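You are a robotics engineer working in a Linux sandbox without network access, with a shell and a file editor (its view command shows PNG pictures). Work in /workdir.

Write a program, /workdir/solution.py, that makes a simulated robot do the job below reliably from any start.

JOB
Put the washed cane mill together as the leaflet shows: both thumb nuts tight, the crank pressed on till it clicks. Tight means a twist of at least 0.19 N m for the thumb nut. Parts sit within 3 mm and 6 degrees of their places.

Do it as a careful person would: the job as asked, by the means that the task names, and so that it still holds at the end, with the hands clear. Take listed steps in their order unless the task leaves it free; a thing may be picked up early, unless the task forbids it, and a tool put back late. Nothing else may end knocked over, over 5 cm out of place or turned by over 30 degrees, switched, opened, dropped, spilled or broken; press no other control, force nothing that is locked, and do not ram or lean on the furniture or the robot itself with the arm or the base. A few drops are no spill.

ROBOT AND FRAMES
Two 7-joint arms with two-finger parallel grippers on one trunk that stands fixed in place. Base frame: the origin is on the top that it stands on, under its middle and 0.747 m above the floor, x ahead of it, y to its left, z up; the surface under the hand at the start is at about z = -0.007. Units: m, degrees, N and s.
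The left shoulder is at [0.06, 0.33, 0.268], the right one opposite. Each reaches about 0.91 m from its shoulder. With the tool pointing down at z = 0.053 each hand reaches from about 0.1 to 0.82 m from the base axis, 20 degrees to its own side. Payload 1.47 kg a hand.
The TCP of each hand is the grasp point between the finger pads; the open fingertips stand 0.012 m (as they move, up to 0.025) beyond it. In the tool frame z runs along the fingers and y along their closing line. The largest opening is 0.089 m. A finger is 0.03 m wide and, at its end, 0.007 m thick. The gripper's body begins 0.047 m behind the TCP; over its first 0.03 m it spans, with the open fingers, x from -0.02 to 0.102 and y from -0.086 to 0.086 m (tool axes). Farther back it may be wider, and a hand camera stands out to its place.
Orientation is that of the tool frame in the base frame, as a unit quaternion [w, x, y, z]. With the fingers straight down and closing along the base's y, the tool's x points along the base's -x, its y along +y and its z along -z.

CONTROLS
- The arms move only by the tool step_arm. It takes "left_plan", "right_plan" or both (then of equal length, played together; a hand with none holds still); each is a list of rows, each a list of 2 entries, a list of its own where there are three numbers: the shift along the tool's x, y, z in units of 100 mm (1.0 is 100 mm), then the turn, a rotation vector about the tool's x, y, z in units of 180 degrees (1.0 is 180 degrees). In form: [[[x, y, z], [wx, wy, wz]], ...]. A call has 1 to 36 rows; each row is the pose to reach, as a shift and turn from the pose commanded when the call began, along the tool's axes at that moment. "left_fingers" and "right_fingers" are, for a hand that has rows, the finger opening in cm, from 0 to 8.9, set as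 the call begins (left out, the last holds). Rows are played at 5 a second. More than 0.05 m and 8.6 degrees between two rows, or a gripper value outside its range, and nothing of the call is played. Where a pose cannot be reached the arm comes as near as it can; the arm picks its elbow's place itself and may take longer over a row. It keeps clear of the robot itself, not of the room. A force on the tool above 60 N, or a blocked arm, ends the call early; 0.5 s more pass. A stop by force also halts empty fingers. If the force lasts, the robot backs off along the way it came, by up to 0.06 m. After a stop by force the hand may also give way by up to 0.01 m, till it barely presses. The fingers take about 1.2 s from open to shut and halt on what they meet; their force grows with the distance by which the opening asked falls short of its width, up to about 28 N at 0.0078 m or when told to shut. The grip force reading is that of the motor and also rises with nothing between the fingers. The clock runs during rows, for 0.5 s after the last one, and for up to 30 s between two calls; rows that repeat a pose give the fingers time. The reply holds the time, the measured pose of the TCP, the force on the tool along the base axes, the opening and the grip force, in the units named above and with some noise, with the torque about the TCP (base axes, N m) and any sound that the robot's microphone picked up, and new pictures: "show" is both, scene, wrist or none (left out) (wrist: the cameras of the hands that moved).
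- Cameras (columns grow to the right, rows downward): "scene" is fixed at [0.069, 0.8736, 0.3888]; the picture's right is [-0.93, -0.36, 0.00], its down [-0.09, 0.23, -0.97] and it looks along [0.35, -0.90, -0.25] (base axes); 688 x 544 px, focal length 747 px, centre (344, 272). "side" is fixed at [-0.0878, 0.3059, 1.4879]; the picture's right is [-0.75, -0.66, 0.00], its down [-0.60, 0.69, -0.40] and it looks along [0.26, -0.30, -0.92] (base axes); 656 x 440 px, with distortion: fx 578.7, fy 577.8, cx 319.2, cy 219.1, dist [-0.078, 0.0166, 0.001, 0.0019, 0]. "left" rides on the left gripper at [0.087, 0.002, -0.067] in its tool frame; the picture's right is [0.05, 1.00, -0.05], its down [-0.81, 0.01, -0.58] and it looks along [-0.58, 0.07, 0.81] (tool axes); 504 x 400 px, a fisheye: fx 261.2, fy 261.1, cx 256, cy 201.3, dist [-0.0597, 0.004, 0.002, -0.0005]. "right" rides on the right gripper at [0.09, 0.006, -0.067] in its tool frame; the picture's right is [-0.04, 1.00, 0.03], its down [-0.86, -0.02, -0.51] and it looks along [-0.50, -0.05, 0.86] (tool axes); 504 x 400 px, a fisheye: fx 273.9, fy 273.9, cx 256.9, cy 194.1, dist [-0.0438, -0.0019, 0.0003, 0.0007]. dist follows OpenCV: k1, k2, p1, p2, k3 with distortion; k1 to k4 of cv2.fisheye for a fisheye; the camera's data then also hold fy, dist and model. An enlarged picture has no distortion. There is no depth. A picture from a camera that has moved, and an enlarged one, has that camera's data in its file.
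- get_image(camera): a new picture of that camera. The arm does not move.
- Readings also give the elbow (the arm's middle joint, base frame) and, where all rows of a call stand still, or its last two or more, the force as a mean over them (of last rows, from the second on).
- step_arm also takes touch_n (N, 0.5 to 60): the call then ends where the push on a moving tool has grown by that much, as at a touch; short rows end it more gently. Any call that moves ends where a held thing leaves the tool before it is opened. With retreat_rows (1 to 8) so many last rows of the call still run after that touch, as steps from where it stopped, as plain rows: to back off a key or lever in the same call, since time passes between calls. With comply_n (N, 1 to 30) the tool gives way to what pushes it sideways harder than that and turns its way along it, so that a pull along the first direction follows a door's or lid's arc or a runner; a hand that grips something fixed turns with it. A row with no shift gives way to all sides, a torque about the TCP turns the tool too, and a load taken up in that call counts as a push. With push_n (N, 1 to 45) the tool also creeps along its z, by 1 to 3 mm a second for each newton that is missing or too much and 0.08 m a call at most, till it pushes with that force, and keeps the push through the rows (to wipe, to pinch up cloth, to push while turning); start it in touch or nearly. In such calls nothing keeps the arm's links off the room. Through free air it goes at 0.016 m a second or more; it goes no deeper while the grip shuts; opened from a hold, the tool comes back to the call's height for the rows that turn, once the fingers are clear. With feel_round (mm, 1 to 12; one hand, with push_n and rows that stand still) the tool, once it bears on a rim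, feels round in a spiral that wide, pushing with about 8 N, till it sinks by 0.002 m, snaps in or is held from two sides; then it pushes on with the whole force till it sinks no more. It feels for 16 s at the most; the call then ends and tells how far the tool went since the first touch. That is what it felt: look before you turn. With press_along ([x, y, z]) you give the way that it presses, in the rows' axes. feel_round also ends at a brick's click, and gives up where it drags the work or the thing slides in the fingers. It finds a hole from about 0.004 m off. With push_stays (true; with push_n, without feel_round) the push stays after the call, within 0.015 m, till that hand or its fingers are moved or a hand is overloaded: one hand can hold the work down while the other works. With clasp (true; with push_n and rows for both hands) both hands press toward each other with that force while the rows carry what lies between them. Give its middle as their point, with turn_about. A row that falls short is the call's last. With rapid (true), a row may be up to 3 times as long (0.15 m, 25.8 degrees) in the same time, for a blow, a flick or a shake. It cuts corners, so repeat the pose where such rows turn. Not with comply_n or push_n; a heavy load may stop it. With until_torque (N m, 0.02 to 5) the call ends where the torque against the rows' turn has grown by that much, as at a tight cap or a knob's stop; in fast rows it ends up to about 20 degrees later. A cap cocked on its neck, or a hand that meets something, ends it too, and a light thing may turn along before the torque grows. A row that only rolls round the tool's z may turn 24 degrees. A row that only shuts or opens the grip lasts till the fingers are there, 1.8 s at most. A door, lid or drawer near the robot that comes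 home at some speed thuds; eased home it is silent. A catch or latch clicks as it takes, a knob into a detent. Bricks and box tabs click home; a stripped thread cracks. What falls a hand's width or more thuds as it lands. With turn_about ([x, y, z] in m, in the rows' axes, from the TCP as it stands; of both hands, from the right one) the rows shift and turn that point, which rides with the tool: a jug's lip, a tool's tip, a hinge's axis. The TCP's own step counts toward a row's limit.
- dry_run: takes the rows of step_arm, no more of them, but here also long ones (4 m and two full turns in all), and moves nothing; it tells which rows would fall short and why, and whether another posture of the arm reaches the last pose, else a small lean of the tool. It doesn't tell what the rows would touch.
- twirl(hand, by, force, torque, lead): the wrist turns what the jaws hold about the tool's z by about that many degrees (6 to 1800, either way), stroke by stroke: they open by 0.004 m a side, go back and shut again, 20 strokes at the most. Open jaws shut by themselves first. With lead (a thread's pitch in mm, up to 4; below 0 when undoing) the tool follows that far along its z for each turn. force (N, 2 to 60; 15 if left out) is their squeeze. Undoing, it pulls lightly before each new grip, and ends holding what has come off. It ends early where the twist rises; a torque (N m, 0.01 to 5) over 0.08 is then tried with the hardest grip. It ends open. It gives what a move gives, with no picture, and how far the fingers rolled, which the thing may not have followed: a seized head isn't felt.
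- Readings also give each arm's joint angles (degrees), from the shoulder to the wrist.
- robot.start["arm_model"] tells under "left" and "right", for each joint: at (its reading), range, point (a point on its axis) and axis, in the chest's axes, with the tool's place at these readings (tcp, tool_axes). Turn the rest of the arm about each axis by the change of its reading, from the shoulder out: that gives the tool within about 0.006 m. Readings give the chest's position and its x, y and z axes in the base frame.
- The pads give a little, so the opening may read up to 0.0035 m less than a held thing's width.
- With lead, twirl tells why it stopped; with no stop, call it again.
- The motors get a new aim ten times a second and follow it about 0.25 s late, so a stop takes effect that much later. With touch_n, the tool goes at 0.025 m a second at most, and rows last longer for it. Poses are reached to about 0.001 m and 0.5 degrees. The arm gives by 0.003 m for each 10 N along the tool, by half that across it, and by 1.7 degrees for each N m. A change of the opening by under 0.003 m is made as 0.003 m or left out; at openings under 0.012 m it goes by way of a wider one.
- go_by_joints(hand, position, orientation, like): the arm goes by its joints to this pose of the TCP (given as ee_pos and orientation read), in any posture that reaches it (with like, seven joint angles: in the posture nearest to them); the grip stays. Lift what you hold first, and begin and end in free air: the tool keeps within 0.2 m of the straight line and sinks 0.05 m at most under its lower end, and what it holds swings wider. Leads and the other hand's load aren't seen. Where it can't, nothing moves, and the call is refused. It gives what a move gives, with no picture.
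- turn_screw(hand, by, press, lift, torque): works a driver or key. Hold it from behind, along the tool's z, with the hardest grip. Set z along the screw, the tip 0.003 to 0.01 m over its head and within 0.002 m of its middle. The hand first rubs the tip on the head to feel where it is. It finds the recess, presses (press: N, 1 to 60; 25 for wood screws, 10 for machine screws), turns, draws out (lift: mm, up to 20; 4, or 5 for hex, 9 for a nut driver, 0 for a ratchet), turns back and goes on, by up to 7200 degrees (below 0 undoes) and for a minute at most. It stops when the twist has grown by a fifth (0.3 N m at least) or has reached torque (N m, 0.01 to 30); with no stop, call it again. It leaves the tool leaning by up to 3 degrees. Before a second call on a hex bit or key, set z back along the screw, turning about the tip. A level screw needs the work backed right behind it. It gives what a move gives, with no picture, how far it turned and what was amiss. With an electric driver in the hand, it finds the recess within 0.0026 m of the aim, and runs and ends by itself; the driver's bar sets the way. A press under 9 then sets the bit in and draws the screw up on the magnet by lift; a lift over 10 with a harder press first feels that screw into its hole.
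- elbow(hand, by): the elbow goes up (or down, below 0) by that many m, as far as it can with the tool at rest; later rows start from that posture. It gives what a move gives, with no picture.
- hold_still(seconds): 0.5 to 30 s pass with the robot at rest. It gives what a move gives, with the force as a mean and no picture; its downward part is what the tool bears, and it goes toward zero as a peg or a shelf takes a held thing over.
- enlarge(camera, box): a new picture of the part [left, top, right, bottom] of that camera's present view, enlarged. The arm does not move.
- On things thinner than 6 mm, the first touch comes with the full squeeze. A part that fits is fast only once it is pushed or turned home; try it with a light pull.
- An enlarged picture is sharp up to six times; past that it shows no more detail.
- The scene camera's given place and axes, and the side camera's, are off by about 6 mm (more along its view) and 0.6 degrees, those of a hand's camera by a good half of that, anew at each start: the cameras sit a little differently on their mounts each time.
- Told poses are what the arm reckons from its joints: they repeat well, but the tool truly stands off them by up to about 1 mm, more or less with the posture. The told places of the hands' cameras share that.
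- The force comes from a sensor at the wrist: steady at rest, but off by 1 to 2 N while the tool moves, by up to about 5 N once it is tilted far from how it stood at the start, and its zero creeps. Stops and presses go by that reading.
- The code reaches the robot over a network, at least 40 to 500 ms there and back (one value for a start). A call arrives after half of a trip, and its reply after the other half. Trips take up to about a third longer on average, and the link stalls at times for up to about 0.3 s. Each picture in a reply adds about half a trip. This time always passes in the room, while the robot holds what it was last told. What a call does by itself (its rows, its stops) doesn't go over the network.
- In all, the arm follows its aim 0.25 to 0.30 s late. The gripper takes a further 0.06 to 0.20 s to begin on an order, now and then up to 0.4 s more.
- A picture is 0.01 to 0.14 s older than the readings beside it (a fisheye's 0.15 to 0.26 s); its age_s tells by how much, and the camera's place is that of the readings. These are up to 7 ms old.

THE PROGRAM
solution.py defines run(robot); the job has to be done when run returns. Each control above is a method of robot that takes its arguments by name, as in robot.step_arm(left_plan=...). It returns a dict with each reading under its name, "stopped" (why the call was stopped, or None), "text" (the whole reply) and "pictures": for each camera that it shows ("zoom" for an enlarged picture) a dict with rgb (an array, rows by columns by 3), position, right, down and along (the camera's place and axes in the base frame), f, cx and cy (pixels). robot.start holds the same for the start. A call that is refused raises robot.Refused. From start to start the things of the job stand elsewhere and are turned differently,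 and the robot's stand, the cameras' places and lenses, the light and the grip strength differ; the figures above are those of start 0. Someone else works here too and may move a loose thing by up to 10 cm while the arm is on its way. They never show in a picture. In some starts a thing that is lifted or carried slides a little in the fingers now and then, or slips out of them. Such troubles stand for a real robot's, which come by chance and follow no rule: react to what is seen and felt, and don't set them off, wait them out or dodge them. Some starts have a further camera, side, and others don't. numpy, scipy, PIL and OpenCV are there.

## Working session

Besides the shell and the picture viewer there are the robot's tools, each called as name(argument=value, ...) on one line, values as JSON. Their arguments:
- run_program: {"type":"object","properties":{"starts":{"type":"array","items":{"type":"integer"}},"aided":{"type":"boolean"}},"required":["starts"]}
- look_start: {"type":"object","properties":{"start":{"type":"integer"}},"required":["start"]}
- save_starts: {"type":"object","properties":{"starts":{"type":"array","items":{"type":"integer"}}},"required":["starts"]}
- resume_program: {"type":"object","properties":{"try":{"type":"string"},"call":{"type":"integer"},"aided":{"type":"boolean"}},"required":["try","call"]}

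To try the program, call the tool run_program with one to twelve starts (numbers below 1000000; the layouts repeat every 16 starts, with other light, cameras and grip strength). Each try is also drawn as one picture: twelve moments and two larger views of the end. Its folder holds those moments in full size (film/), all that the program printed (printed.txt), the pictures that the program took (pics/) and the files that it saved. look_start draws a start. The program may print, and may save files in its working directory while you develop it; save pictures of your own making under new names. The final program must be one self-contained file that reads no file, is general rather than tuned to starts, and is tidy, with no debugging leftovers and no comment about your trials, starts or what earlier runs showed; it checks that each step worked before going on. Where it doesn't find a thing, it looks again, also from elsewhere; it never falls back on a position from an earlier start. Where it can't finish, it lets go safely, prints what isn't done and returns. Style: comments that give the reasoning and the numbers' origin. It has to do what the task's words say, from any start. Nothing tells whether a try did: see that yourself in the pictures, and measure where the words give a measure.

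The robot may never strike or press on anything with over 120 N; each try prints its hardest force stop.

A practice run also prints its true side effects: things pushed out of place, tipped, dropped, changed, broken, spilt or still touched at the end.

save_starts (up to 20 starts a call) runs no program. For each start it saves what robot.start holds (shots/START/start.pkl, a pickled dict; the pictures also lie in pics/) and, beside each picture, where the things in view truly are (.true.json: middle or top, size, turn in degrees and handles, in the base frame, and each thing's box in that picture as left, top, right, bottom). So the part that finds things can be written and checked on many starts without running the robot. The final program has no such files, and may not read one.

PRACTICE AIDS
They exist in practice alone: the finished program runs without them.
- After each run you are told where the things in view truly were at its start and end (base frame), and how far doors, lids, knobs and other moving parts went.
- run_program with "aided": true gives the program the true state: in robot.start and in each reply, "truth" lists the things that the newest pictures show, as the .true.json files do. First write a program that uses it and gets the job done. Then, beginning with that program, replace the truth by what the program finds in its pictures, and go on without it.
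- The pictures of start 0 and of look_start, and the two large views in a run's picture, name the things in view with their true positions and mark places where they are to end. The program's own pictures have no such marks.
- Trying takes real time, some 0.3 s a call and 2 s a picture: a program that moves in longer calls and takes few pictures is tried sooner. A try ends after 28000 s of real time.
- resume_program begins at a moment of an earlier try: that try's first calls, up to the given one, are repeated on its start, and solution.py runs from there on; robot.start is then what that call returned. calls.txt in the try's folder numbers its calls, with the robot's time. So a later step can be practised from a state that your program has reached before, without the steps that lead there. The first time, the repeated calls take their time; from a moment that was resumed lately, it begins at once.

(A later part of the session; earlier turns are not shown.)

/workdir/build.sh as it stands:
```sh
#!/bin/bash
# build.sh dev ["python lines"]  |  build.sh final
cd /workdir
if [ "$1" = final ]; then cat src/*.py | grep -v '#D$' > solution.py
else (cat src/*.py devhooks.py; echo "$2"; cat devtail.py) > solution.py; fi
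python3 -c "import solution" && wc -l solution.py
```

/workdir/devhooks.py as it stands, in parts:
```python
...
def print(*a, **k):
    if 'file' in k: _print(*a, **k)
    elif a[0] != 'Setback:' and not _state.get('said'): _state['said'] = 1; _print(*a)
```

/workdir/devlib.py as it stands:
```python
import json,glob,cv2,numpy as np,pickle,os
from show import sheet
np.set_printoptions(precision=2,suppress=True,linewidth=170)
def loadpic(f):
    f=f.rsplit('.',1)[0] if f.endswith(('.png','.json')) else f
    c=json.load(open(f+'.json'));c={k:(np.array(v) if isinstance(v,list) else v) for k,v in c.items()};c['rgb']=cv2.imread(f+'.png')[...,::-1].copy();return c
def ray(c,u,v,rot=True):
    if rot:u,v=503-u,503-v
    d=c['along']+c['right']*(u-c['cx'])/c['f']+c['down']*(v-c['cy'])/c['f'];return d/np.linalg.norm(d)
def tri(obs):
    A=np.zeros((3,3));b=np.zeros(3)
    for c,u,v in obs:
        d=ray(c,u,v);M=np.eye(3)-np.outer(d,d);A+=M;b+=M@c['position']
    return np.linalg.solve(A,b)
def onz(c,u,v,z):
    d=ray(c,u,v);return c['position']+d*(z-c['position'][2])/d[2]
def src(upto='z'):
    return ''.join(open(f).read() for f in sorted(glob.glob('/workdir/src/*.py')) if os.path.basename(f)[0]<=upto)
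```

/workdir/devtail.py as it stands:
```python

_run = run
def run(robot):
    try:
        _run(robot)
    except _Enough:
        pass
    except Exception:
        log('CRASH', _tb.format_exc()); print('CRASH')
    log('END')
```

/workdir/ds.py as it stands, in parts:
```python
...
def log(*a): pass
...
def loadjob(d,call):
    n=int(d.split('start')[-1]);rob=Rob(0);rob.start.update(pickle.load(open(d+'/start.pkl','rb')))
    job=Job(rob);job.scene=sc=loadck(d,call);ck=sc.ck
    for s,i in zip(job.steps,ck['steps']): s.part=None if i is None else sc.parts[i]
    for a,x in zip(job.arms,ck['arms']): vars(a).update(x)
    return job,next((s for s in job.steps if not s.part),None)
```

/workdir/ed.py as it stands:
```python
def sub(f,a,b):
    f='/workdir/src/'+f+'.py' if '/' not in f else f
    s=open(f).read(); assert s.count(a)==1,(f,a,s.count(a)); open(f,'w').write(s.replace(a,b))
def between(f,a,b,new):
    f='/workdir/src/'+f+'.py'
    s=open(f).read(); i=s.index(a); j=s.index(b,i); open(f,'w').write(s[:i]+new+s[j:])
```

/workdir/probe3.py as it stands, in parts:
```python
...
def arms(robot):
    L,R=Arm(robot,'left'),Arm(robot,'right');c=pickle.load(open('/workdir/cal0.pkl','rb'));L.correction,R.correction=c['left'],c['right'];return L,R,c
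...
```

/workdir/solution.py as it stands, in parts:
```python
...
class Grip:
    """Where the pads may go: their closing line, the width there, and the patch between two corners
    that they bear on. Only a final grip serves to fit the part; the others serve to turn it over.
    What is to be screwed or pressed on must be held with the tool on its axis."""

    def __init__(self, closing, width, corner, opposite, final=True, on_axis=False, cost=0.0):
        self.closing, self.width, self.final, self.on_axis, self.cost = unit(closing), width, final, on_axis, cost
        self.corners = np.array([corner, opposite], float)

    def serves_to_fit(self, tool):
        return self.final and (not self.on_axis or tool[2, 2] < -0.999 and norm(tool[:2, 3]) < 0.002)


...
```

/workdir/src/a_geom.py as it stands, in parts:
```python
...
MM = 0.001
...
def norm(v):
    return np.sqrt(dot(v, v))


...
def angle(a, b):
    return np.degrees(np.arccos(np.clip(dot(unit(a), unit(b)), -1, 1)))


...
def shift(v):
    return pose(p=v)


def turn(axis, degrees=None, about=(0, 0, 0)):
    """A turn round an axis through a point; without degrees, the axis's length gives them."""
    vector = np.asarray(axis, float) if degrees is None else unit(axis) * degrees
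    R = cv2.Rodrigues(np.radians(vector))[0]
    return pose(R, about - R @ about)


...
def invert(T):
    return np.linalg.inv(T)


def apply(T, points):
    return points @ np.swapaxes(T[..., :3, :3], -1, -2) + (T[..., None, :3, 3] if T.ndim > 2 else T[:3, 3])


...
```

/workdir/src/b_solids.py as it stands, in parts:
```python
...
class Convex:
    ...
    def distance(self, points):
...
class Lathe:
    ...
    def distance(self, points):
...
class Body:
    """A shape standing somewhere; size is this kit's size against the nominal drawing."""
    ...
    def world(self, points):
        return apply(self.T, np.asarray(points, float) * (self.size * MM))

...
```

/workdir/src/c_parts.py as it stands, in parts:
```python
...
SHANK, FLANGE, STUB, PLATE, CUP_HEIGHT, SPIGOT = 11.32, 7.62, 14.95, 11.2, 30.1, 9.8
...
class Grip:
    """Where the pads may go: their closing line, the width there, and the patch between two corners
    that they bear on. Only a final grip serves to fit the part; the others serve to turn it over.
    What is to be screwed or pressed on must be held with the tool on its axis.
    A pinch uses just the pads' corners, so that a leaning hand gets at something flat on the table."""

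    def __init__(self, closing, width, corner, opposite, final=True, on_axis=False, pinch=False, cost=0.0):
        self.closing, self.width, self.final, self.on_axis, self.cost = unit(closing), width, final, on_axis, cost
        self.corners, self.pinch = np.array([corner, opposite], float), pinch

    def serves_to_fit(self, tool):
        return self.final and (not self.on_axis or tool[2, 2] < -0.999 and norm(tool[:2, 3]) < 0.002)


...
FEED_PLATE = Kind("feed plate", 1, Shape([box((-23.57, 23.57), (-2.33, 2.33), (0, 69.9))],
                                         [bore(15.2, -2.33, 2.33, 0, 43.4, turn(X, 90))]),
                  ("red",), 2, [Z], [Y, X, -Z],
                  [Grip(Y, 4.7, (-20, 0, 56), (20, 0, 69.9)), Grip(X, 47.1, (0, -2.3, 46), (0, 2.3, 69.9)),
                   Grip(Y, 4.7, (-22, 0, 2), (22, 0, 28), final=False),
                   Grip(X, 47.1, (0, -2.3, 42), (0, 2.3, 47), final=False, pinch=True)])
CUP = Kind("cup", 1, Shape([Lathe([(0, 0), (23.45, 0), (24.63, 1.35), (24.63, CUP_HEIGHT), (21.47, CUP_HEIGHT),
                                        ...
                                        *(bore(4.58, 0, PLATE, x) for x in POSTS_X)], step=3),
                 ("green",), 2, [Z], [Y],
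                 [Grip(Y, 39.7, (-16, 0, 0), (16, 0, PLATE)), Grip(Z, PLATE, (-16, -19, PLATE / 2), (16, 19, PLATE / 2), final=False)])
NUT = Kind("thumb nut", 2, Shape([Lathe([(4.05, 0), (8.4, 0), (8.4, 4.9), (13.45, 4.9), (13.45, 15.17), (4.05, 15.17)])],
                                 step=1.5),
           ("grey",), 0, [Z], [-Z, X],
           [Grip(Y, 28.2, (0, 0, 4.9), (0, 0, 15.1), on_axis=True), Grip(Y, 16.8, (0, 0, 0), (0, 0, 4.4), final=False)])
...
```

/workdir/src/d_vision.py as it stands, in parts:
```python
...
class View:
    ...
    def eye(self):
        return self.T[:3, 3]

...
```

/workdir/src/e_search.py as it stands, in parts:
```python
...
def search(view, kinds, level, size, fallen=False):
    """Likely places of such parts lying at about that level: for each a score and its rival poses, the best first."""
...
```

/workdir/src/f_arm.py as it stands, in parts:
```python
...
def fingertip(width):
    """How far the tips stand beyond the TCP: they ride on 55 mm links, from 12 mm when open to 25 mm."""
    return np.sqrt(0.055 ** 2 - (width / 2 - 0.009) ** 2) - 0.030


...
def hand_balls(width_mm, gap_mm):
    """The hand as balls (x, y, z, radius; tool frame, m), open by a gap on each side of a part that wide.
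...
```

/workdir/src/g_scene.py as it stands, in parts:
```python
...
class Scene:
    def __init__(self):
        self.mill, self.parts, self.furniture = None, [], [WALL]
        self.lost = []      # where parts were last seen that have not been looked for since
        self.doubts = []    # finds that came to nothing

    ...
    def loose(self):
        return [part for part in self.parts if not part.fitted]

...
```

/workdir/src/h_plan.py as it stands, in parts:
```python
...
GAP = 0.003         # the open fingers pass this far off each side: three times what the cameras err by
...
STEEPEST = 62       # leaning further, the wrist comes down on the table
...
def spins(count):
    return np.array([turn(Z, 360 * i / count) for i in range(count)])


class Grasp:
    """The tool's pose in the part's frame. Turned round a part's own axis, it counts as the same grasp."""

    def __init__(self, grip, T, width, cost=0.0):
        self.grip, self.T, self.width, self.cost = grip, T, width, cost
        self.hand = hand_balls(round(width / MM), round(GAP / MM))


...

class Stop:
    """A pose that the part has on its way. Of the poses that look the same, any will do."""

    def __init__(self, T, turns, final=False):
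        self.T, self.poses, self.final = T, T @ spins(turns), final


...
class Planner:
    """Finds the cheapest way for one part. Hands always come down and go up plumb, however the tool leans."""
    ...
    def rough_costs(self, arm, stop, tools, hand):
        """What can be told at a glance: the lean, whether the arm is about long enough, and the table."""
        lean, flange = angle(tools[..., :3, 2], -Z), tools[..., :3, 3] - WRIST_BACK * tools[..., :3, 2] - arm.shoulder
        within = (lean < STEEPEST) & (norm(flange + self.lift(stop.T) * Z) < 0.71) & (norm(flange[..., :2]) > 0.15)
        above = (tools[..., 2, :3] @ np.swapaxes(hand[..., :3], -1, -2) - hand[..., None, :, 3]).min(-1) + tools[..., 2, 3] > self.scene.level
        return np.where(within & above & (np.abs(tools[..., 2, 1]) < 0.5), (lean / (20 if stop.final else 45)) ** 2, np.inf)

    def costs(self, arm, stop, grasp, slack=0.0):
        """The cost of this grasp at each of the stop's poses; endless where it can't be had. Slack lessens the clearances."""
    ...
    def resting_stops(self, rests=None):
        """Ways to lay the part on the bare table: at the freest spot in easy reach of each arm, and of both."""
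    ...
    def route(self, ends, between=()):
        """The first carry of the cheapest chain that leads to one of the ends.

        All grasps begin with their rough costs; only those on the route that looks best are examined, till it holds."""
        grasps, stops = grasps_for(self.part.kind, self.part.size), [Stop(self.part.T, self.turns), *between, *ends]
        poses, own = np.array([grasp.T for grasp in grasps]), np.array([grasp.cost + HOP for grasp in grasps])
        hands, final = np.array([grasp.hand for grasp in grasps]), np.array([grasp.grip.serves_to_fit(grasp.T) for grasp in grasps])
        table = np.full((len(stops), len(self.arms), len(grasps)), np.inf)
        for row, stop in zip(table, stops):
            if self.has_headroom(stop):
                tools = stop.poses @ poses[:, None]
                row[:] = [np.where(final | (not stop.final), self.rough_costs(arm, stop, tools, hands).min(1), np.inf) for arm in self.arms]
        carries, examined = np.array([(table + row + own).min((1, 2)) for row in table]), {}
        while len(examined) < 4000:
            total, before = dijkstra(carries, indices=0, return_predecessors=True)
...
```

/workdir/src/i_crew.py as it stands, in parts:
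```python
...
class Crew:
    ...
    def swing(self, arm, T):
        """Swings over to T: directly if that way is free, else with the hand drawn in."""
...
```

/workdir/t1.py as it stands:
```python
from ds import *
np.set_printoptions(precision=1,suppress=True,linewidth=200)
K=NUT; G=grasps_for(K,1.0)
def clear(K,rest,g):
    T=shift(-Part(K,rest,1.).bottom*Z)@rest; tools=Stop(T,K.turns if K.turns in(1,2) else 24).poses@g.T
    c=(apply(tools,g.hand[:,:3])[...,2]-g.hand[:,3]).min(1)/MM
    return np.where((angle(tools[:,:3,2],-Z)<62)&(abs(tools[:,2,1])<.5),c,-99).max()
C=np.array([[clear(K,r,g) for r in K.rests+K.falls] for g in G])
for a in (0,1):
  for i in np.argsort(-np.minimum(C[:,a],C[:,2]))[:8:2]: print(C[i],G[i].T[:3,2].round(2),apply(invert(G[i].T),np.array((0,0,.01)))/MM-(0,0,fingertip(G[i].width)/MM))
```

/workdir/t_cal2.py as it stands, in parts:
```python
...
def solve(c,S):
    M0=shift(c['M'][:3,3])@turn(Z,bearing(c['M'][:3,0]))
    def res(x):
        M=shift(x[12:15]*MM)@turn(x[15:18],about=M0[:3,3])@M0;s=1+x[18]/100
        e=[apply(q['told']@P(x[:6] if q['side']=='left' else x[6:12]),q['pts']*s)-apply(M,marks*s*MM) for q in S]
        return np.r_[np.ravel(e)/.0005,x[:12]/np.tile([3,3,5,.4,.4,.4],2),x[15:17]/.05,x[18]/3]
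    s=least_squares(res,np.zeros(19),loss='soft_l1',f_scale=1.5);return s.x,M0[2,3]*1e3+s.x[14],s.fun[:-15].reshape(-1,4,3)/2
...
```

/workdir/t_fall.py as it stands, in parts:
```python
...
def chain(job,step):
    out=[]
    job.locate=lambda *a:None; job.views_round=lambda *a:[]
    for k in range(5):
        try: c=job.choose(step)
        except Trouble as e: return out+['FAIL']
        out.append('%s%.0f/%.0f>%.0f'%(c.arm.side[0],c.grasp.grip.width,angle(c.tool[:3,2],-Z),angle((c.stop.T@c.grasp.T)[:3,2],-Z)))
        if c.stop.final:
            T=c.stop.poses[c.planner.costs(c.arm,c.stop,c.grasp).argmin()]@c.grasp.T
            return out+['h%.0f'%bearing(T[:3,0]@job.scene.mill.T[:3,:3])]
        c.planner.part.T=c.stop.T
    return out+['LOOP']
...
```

```bash
cd /workdir && export OPENBLAS_NUM_THREADS=1 && cat > t0.py <<'EOF'
from ed import *
between('h_plan','    def __init__(self, grip, T, width, cost=0.0):','class Stop:','''    def __init__(self, grip, T, width, cost=0.0, final=True):
        self.grip, self.T, self.width, self.cost, self.final = grip, T, width, cost, final and grip.serves_to_fit(T)
        self.hand = hand_balls(round(width / MM), round(GAP / MM))


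def turning_spots(kind, part, frame, width):
    """Offsets and depths at which a hand with these axes just clears the table in two of the part's rests.
    Parts that are lower than the pads are wide can be turned over only so."""
    hand, hull = hand_balls(round(width / MM), round(GAP / MM)), apply(invert(frame), part.world(part.shape.hull))
    ups = [up for rest in kind.rests + kind.falls if angle(up := rest[2, :3] @ frame[:3, :3], -Z) < STEEPEST and abs(up[1]) < 0.5]
    for pair in map(np.array, itertools.combinations(ups, 2)):
        if abs(np.linalg.det(pair[:, ::2])) > 0.5:
            heights = (pair @ hull.T).min(1) - (pair @ hand[:, :3].T - hand[:, 3]).min(1)
            for margins in itertools.product((0.0002, 0.001), repeat=2):
                yield (np.linalg.solve(pair[:, ::2], heights + margins) + (0, fingertip(width))) / MM


@functools.cache
def grasps_for(kind, size):
    """Every way of laying the pads on a grip's patch: from all round its closing line, off centre, deep and shallow."""
    part, found = Body(kind.shape, np.eye(4), size), []
    for grip in kind.grips:
        width, centre = grip.width * size * MM, part.world(grip.corners.mean(0))
        patch = part.world(list(itertools.product(*(np.unique(np.linspace(a, b, 12)) for a, b in grip.corners.T))))
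        hand = hand_balls(round(width / MM), 1)
        for degrees, flip in itertools.product(range(0, 360, 15), (0, 180) if kind.turns == 1 else (0,)):
            frame = shift(centre) @ turn(grip.closing, degrees) @ swing(Y, grip.closing) @ turn(Z, flip)
            q = apply(invert(frame), patch) / MM
            end = q[:, 2].max()
            depths = [depth for depth in (-2.5, 0, 2, 4.5, 8) if depth < end - 3] + [end - 1.5, end + 4]
            for firm, spots in ((True, itertools.product((0, -5.5, 5.5, -11, 11), depths)), (False, turning_spots(kind, part, frame, width))):
                for offset, depth in spots:
                    borne = q[(np.abs(q[:, 0] - offset) < 14) & (q[:, 2] < depth)]
                    T = frame @ shift((offset * MM, 0, depth * MM - fingertip(width)))
                    holds = len(borne) > len(q) / 4 if firm else len(borne) > 1 and borne[:, 2].min() < depth - 2
                    if holds and np.all(part.distance(apply(T, hand[:, :3])) > hand[:, 3] - 0.0003):
                        # A long line of contact keeps the part from pivoting between the pads.
                        cost = grip.cost + abs(offset) / 12 + 8 / norm(np.ptp(borne, axis=0)) + depth / 200
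                        found.append(Grasp(grip, T, width, cost, final=firm))
    return found


''')
sub('h_plan',"for rest in kind.rests + kind.falls if angle(up := rest[2, :3] @ frame[:3, :3], -Z) < STEEPEST and abs(up[1]) < 0.5]",
 "for rest in kind.rests + kind.falls for up in (rest @ spins(1 if kind.turns == 1 else 2) @ frame)[:, 2, :3]\n           if angle(up, -Z) < STEEPEST and abs(up[1]) < 0.5]")
sub('h_plan',"itertools.combinations(ups, 2)","itertools.combinations(np.unique(np.round(ups, 4), axis=0), 2)")
sub('h_plan',"np.array([grasp.grip.serves_to_fit(grasp.T) for grasp in grasps])","np.array([grasp.final for grasp in grasps])")
sub('h_plan',"        grasps, stops = grasps_for(self.part.kind, self.part.size), [Stop(self.part.T, self.turns), *between, *ends]",
"        start = Stop(shift(max(self.scene.level - self.part.bottom, 0) * Z) @ self.part.T, self.turns)\n        grasps, stops = grasps_for(self.part.kind, self.part.size), [start, *between, *ends]")
sub('c_parts','''must be held with the tool on its axis.
    A pinch uses just the pads' corners, so that a leaning hand gets at something flat on the table."""''','''must be held with the tool on its axis."""''')
sub('c_parts',"on_axis=False, pinch=False, cost=0.0):","on_axis=False, cost=0.0):")
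sub('c_parts',"self.corners, self.pinch = np.array([corner, opposite], float), pinch","self.corners = np.array([corner, opposite], float)")
sub('c_parts',"(22, 0, 28), final=False),\n                   Grip(X, 47.1, (0, -2.3, 42), (0, 2.3, 47), final=False, pinch=True)])","(22, 0, 28), final=False), Grip(X, 47.1, (0, -2.3, 12), (0, 2.3, 32), final=False)])")
sub('c_parts',"[Z], [Y],\n                 [Grip(Y, 39.7, (-16, 0, 0), (16, 0, PLATE)), Grip(Z, PLATE, (-16, -19, PLATE / 2), (16, 19, PLATE / 2), final=False)])","[Z], [], [Grip(Y, 39.7, (-16, 0, 0), (16, 0, PLATE))])")
EOF
python3 t0.py; sed -i "s/,angle((c.stop.T@c.grasp.T)\[:3,2\],-Z)))/,angle((c.stop.poses@c.grasp.T)[:,:3,2],-Z).min()))/" t_fall.py; python3 t_fall.py
```

```text
runs/026_start12 ['l47/0>0', 'l47/30>60', 'r47/0>0', 'h-90']
runs/026_start12 ['r47/0>0', 'h-90']
runs/026_start13 ['l28/21>20', 'r28/25>0', 'h150']
bush [1. 0. 0.] r26/15>5 l26/25>45 l26/0>0 h45 14s
bush [0.9 0.  0.3] l26/10>60 r26/0>0 h150 5s
bush [-0.  0. -1.] l19/30>60 l26/61>30 l26/0>0 h45 8s
long-axle roller [1.  0.  0.1] l11/25>60 l11/0>0 h45 6s
short-axle roller [1.  0.  0.1] l47/5>5 r11/55>30 h105 6s
feed plate [-0.  1.  0.] l47/30>60 r47/0>0 h-90 6s
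feed plate [1. 0. 0.] FAIL 25s
feed plate [-0.  0. -1.] FAIL 18s
cup [-0.  0. -1.] l49/30>60 r49/60>30 h-135 8s
cup [1. 0. 0.] l49/0>0 r49/60>30 h-135 18s
strainer [-0.  0. -1.] l52/30>60 r52/60>30 h-135 5s
strainer [1. 0. 0.] l52/47>45 h-45 4s
chute [-0.   0.3  0.9] l26/20>0 h-90 1s
chute [1. 0. 0.] l56/0>0 l56/60>37 l26/20>0 h-90 13s
chute [-1.  0.  0.] l56/45>49 r26/20>0 h-90 1s
chute [ 0.   0.1 -1. ] l56/30>60 l56/60>37 l26/20>0 h-90 8s
thumb nut [-0.  0. -1.] FAIL 0s
thumb nut [1. 0. 0.] r28/0>0 FAIL 12s
crank [-0.  1.  0.] r7/2>2 l19/30>60 l24/5>0 h0 5s
crank [-0. -1.  0.] l19/30>60 l24/5>0 h0 1s
crank [-0.1  0.   1. ] l24/5>0 h0 0s
```

```bash
cd /workdir && export OPENBLAS_NUM_THREADS=1 && python3 t1.py; cat > t2.py <<'EOF'
from ds import *
import re
np.set_printoptions(precision=1,suppress=True,linewidth=200)
d='runs/026_start6'
calls={}
for l in open(d+'/log.txt'):
    if '== carry' in l: calls[re.search(r'\| (.*?) \[',l)[1]]=int(re.search(r' c(\d+)',l)[1])
for K in (NUT,FEED_PLATE):
    job,step=loadjob(d,calls[K.name]); sc=job.scene
    p=[p for p in sc.loose() if p.kind is K][0]; sc.parts=[q for q in sc.parts if q.fitted or q is p]
    G=grasps_for(K,p.size); print(K.name,len(G),[sum(g.grip is x for g in G) for x in K.grips])
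    pl=Planner(job,p); F=[]; S=[]; a=job.arms[0]
    for rest in K.rests+K.falls:
        S.append([s for s in pl.resting_stops([rest])])
        F.append([np.isfinite(pl.rough_costs(a,S[-1][-1],S[-1][-1].poses@g.T,g.hand).min()) or np.isfinite(pl.rough_costs(a,S[-1][0],S[-1][0].poses@g.T,g.hand).min()) for g in G])
    F=np.array(F,int); print(F@F.T)
    for i,j in itertools.combinations(range(len(F)),2):
        for k in np.flatnonzero(F[i]&F[j])[::max(1,(F[i]@F[j])//3)][:3]:
            print(i,j,G[k].T[:3,2],round(G[k].cost,1),[sum(np.isfinite(pl.costs(a,s,G[k]).min()) for s in S[n]) for n in(i,j)],len(S[i]),len(S[j]))
EOF
python3 t2.py | sed 's/np.int64//g'
```

```text
[  1. -99.   1.] [-0.9  0.  -0.5] [-6.7  0.  -0.5]
[  1. -99.   1.] [-0.5  0.  -0.9] [1.9 0.  0.8]
[  1.  -99.    0.2] [-0.9  0.  -0.5] [-7.1  0.  -1.2]
[  0.2 -99.    1. ] [ 0.5  0.  -0.9] [-2.3  0.   0.1]
[-99.   -0.4  -1.7] [-0.9  0.   0.5] [11.   0.  -1.1]
[-99.   -2.9  -2.4] [0.7 0.  0.7] [-5.5  0.   0. ]
[-99.   -3.5  -1.1] [0.5 0.  0.9] [-0.  0.  0.]
[-99.   -4.4  -3.9] [0.7 0.  0.7] [-5.5  0.  -2.1]
thumb nut 341 [328, 13]
[[ 79   0  22]
 [  0  38   0]
 [ 22   0 136]]
0 2 [ 0.9  0.  -0.5] 1.6 [(0), (10)] 3 24
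0 2 [ 0.5  0.  -0.9] 1.9 [(3), (1)] 3 24
0 2 [-0.5  0.  -0.9] 2.3 [(3), (0)] 3 24
feed plate 2703 [711, 649, 759, 584]
[[965  12 242   0]
 [ 12  40   0   8]
 [242   0 888 146]
 [  0   8 146 758]]
0 1 [ 0.  -0.9 -0.5] 2.2 [(0), (11)] 24 24
0 1 [ 0.  -0.5 -0.9] 3.4 [(18), (4)] 24 24
0 1 [ 0.   0.7 -0.7] 3.8 [(10), (0)] 24 24
0 2 [ 0.9  0.  -0.5] 0.3 [(14), (10)] 24 24
0 2 [-0.5  0.  -0.9] 0.3 [(14), (0)] 24 24
0 2 [ 0.9  0.  -0.5] 0.7 [(0), (13)] 24 24
1 3 [ 0.  -0.5  0.9] 3.9 [(0), (10)] 24 24
1 3 [ 0.  -0.7  0.7] 3.0 [(0), (10)] 24 24
1 3 [0.  0.7 0.7] 3.0 [(8), (0)] 24 24
2 3 [0.5 0.  0.9] 0.3 [(0), (12)] 24 24
2 3 [0.7 0.  0.7] 0.7 [(0), (12)] 24 24
2 3 [-0.9  0.   0.5] 0.7 [(11), (0)] 24 24
```

```bash
cd /workdir && export OPENBLAS_NUM_THREADS=1 && cat > t0.py <<'EOF'
from ed import *
sub('h_plan',"< depth - 2\n","< depth - 1.5\n")
sub('h_plan',"        return np.where(within & above &","        above &= tools[..., 2, :] @ arm.mount[:, 3] > self.scene.level + 0.015\n        return np.where(within & above &")
EOF
python3 t0.py; python3 t_fall.py | grep -E "feed|nut|FAIL|LOOP"; ./build.sh dev
```

```text
feed plate [-0.  1.  0.] l47/30>60 r47/0>0 h-90 6s
feed plate [1. 0. 0.] FAIL 20s
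feed plate [-0.  0. -1.] FAIL 16s
thumb nut [-0.  0. -1.] l28/60>30 FAIL 6s
thumb nut [1. 0. 0.] r28/0>0 FAIL 8s
2022 solution.py
```

```bash
cd /workdir && wc -l src/* solution.py && cat build.sh
```

```text
    86 src/a_geom.py
   214 src/b_solids.py
   156 src/c_parts.py
   137 src/d_vision.py
   167 src/e_search.py
   260 src/f_arm.py
   167 src/g_scene.py
   178 src/h_plan.py
   174 src/i_crew.py
   411 src/j_job.py
  2022 solution.py
  3972 total
#!/bin/bash
# build.sh dev ["python lines"]  |  build.sh final
cd /workdir
if [ "$1" = final ]; then cat src/*.py | grep -v '#D$' > solution.py
else (cat src/*.py devhooks.py; echo "$2"; cat devtail.py) > solution.py; fi
python3 -c "import solution" && wc -l solution.py
```

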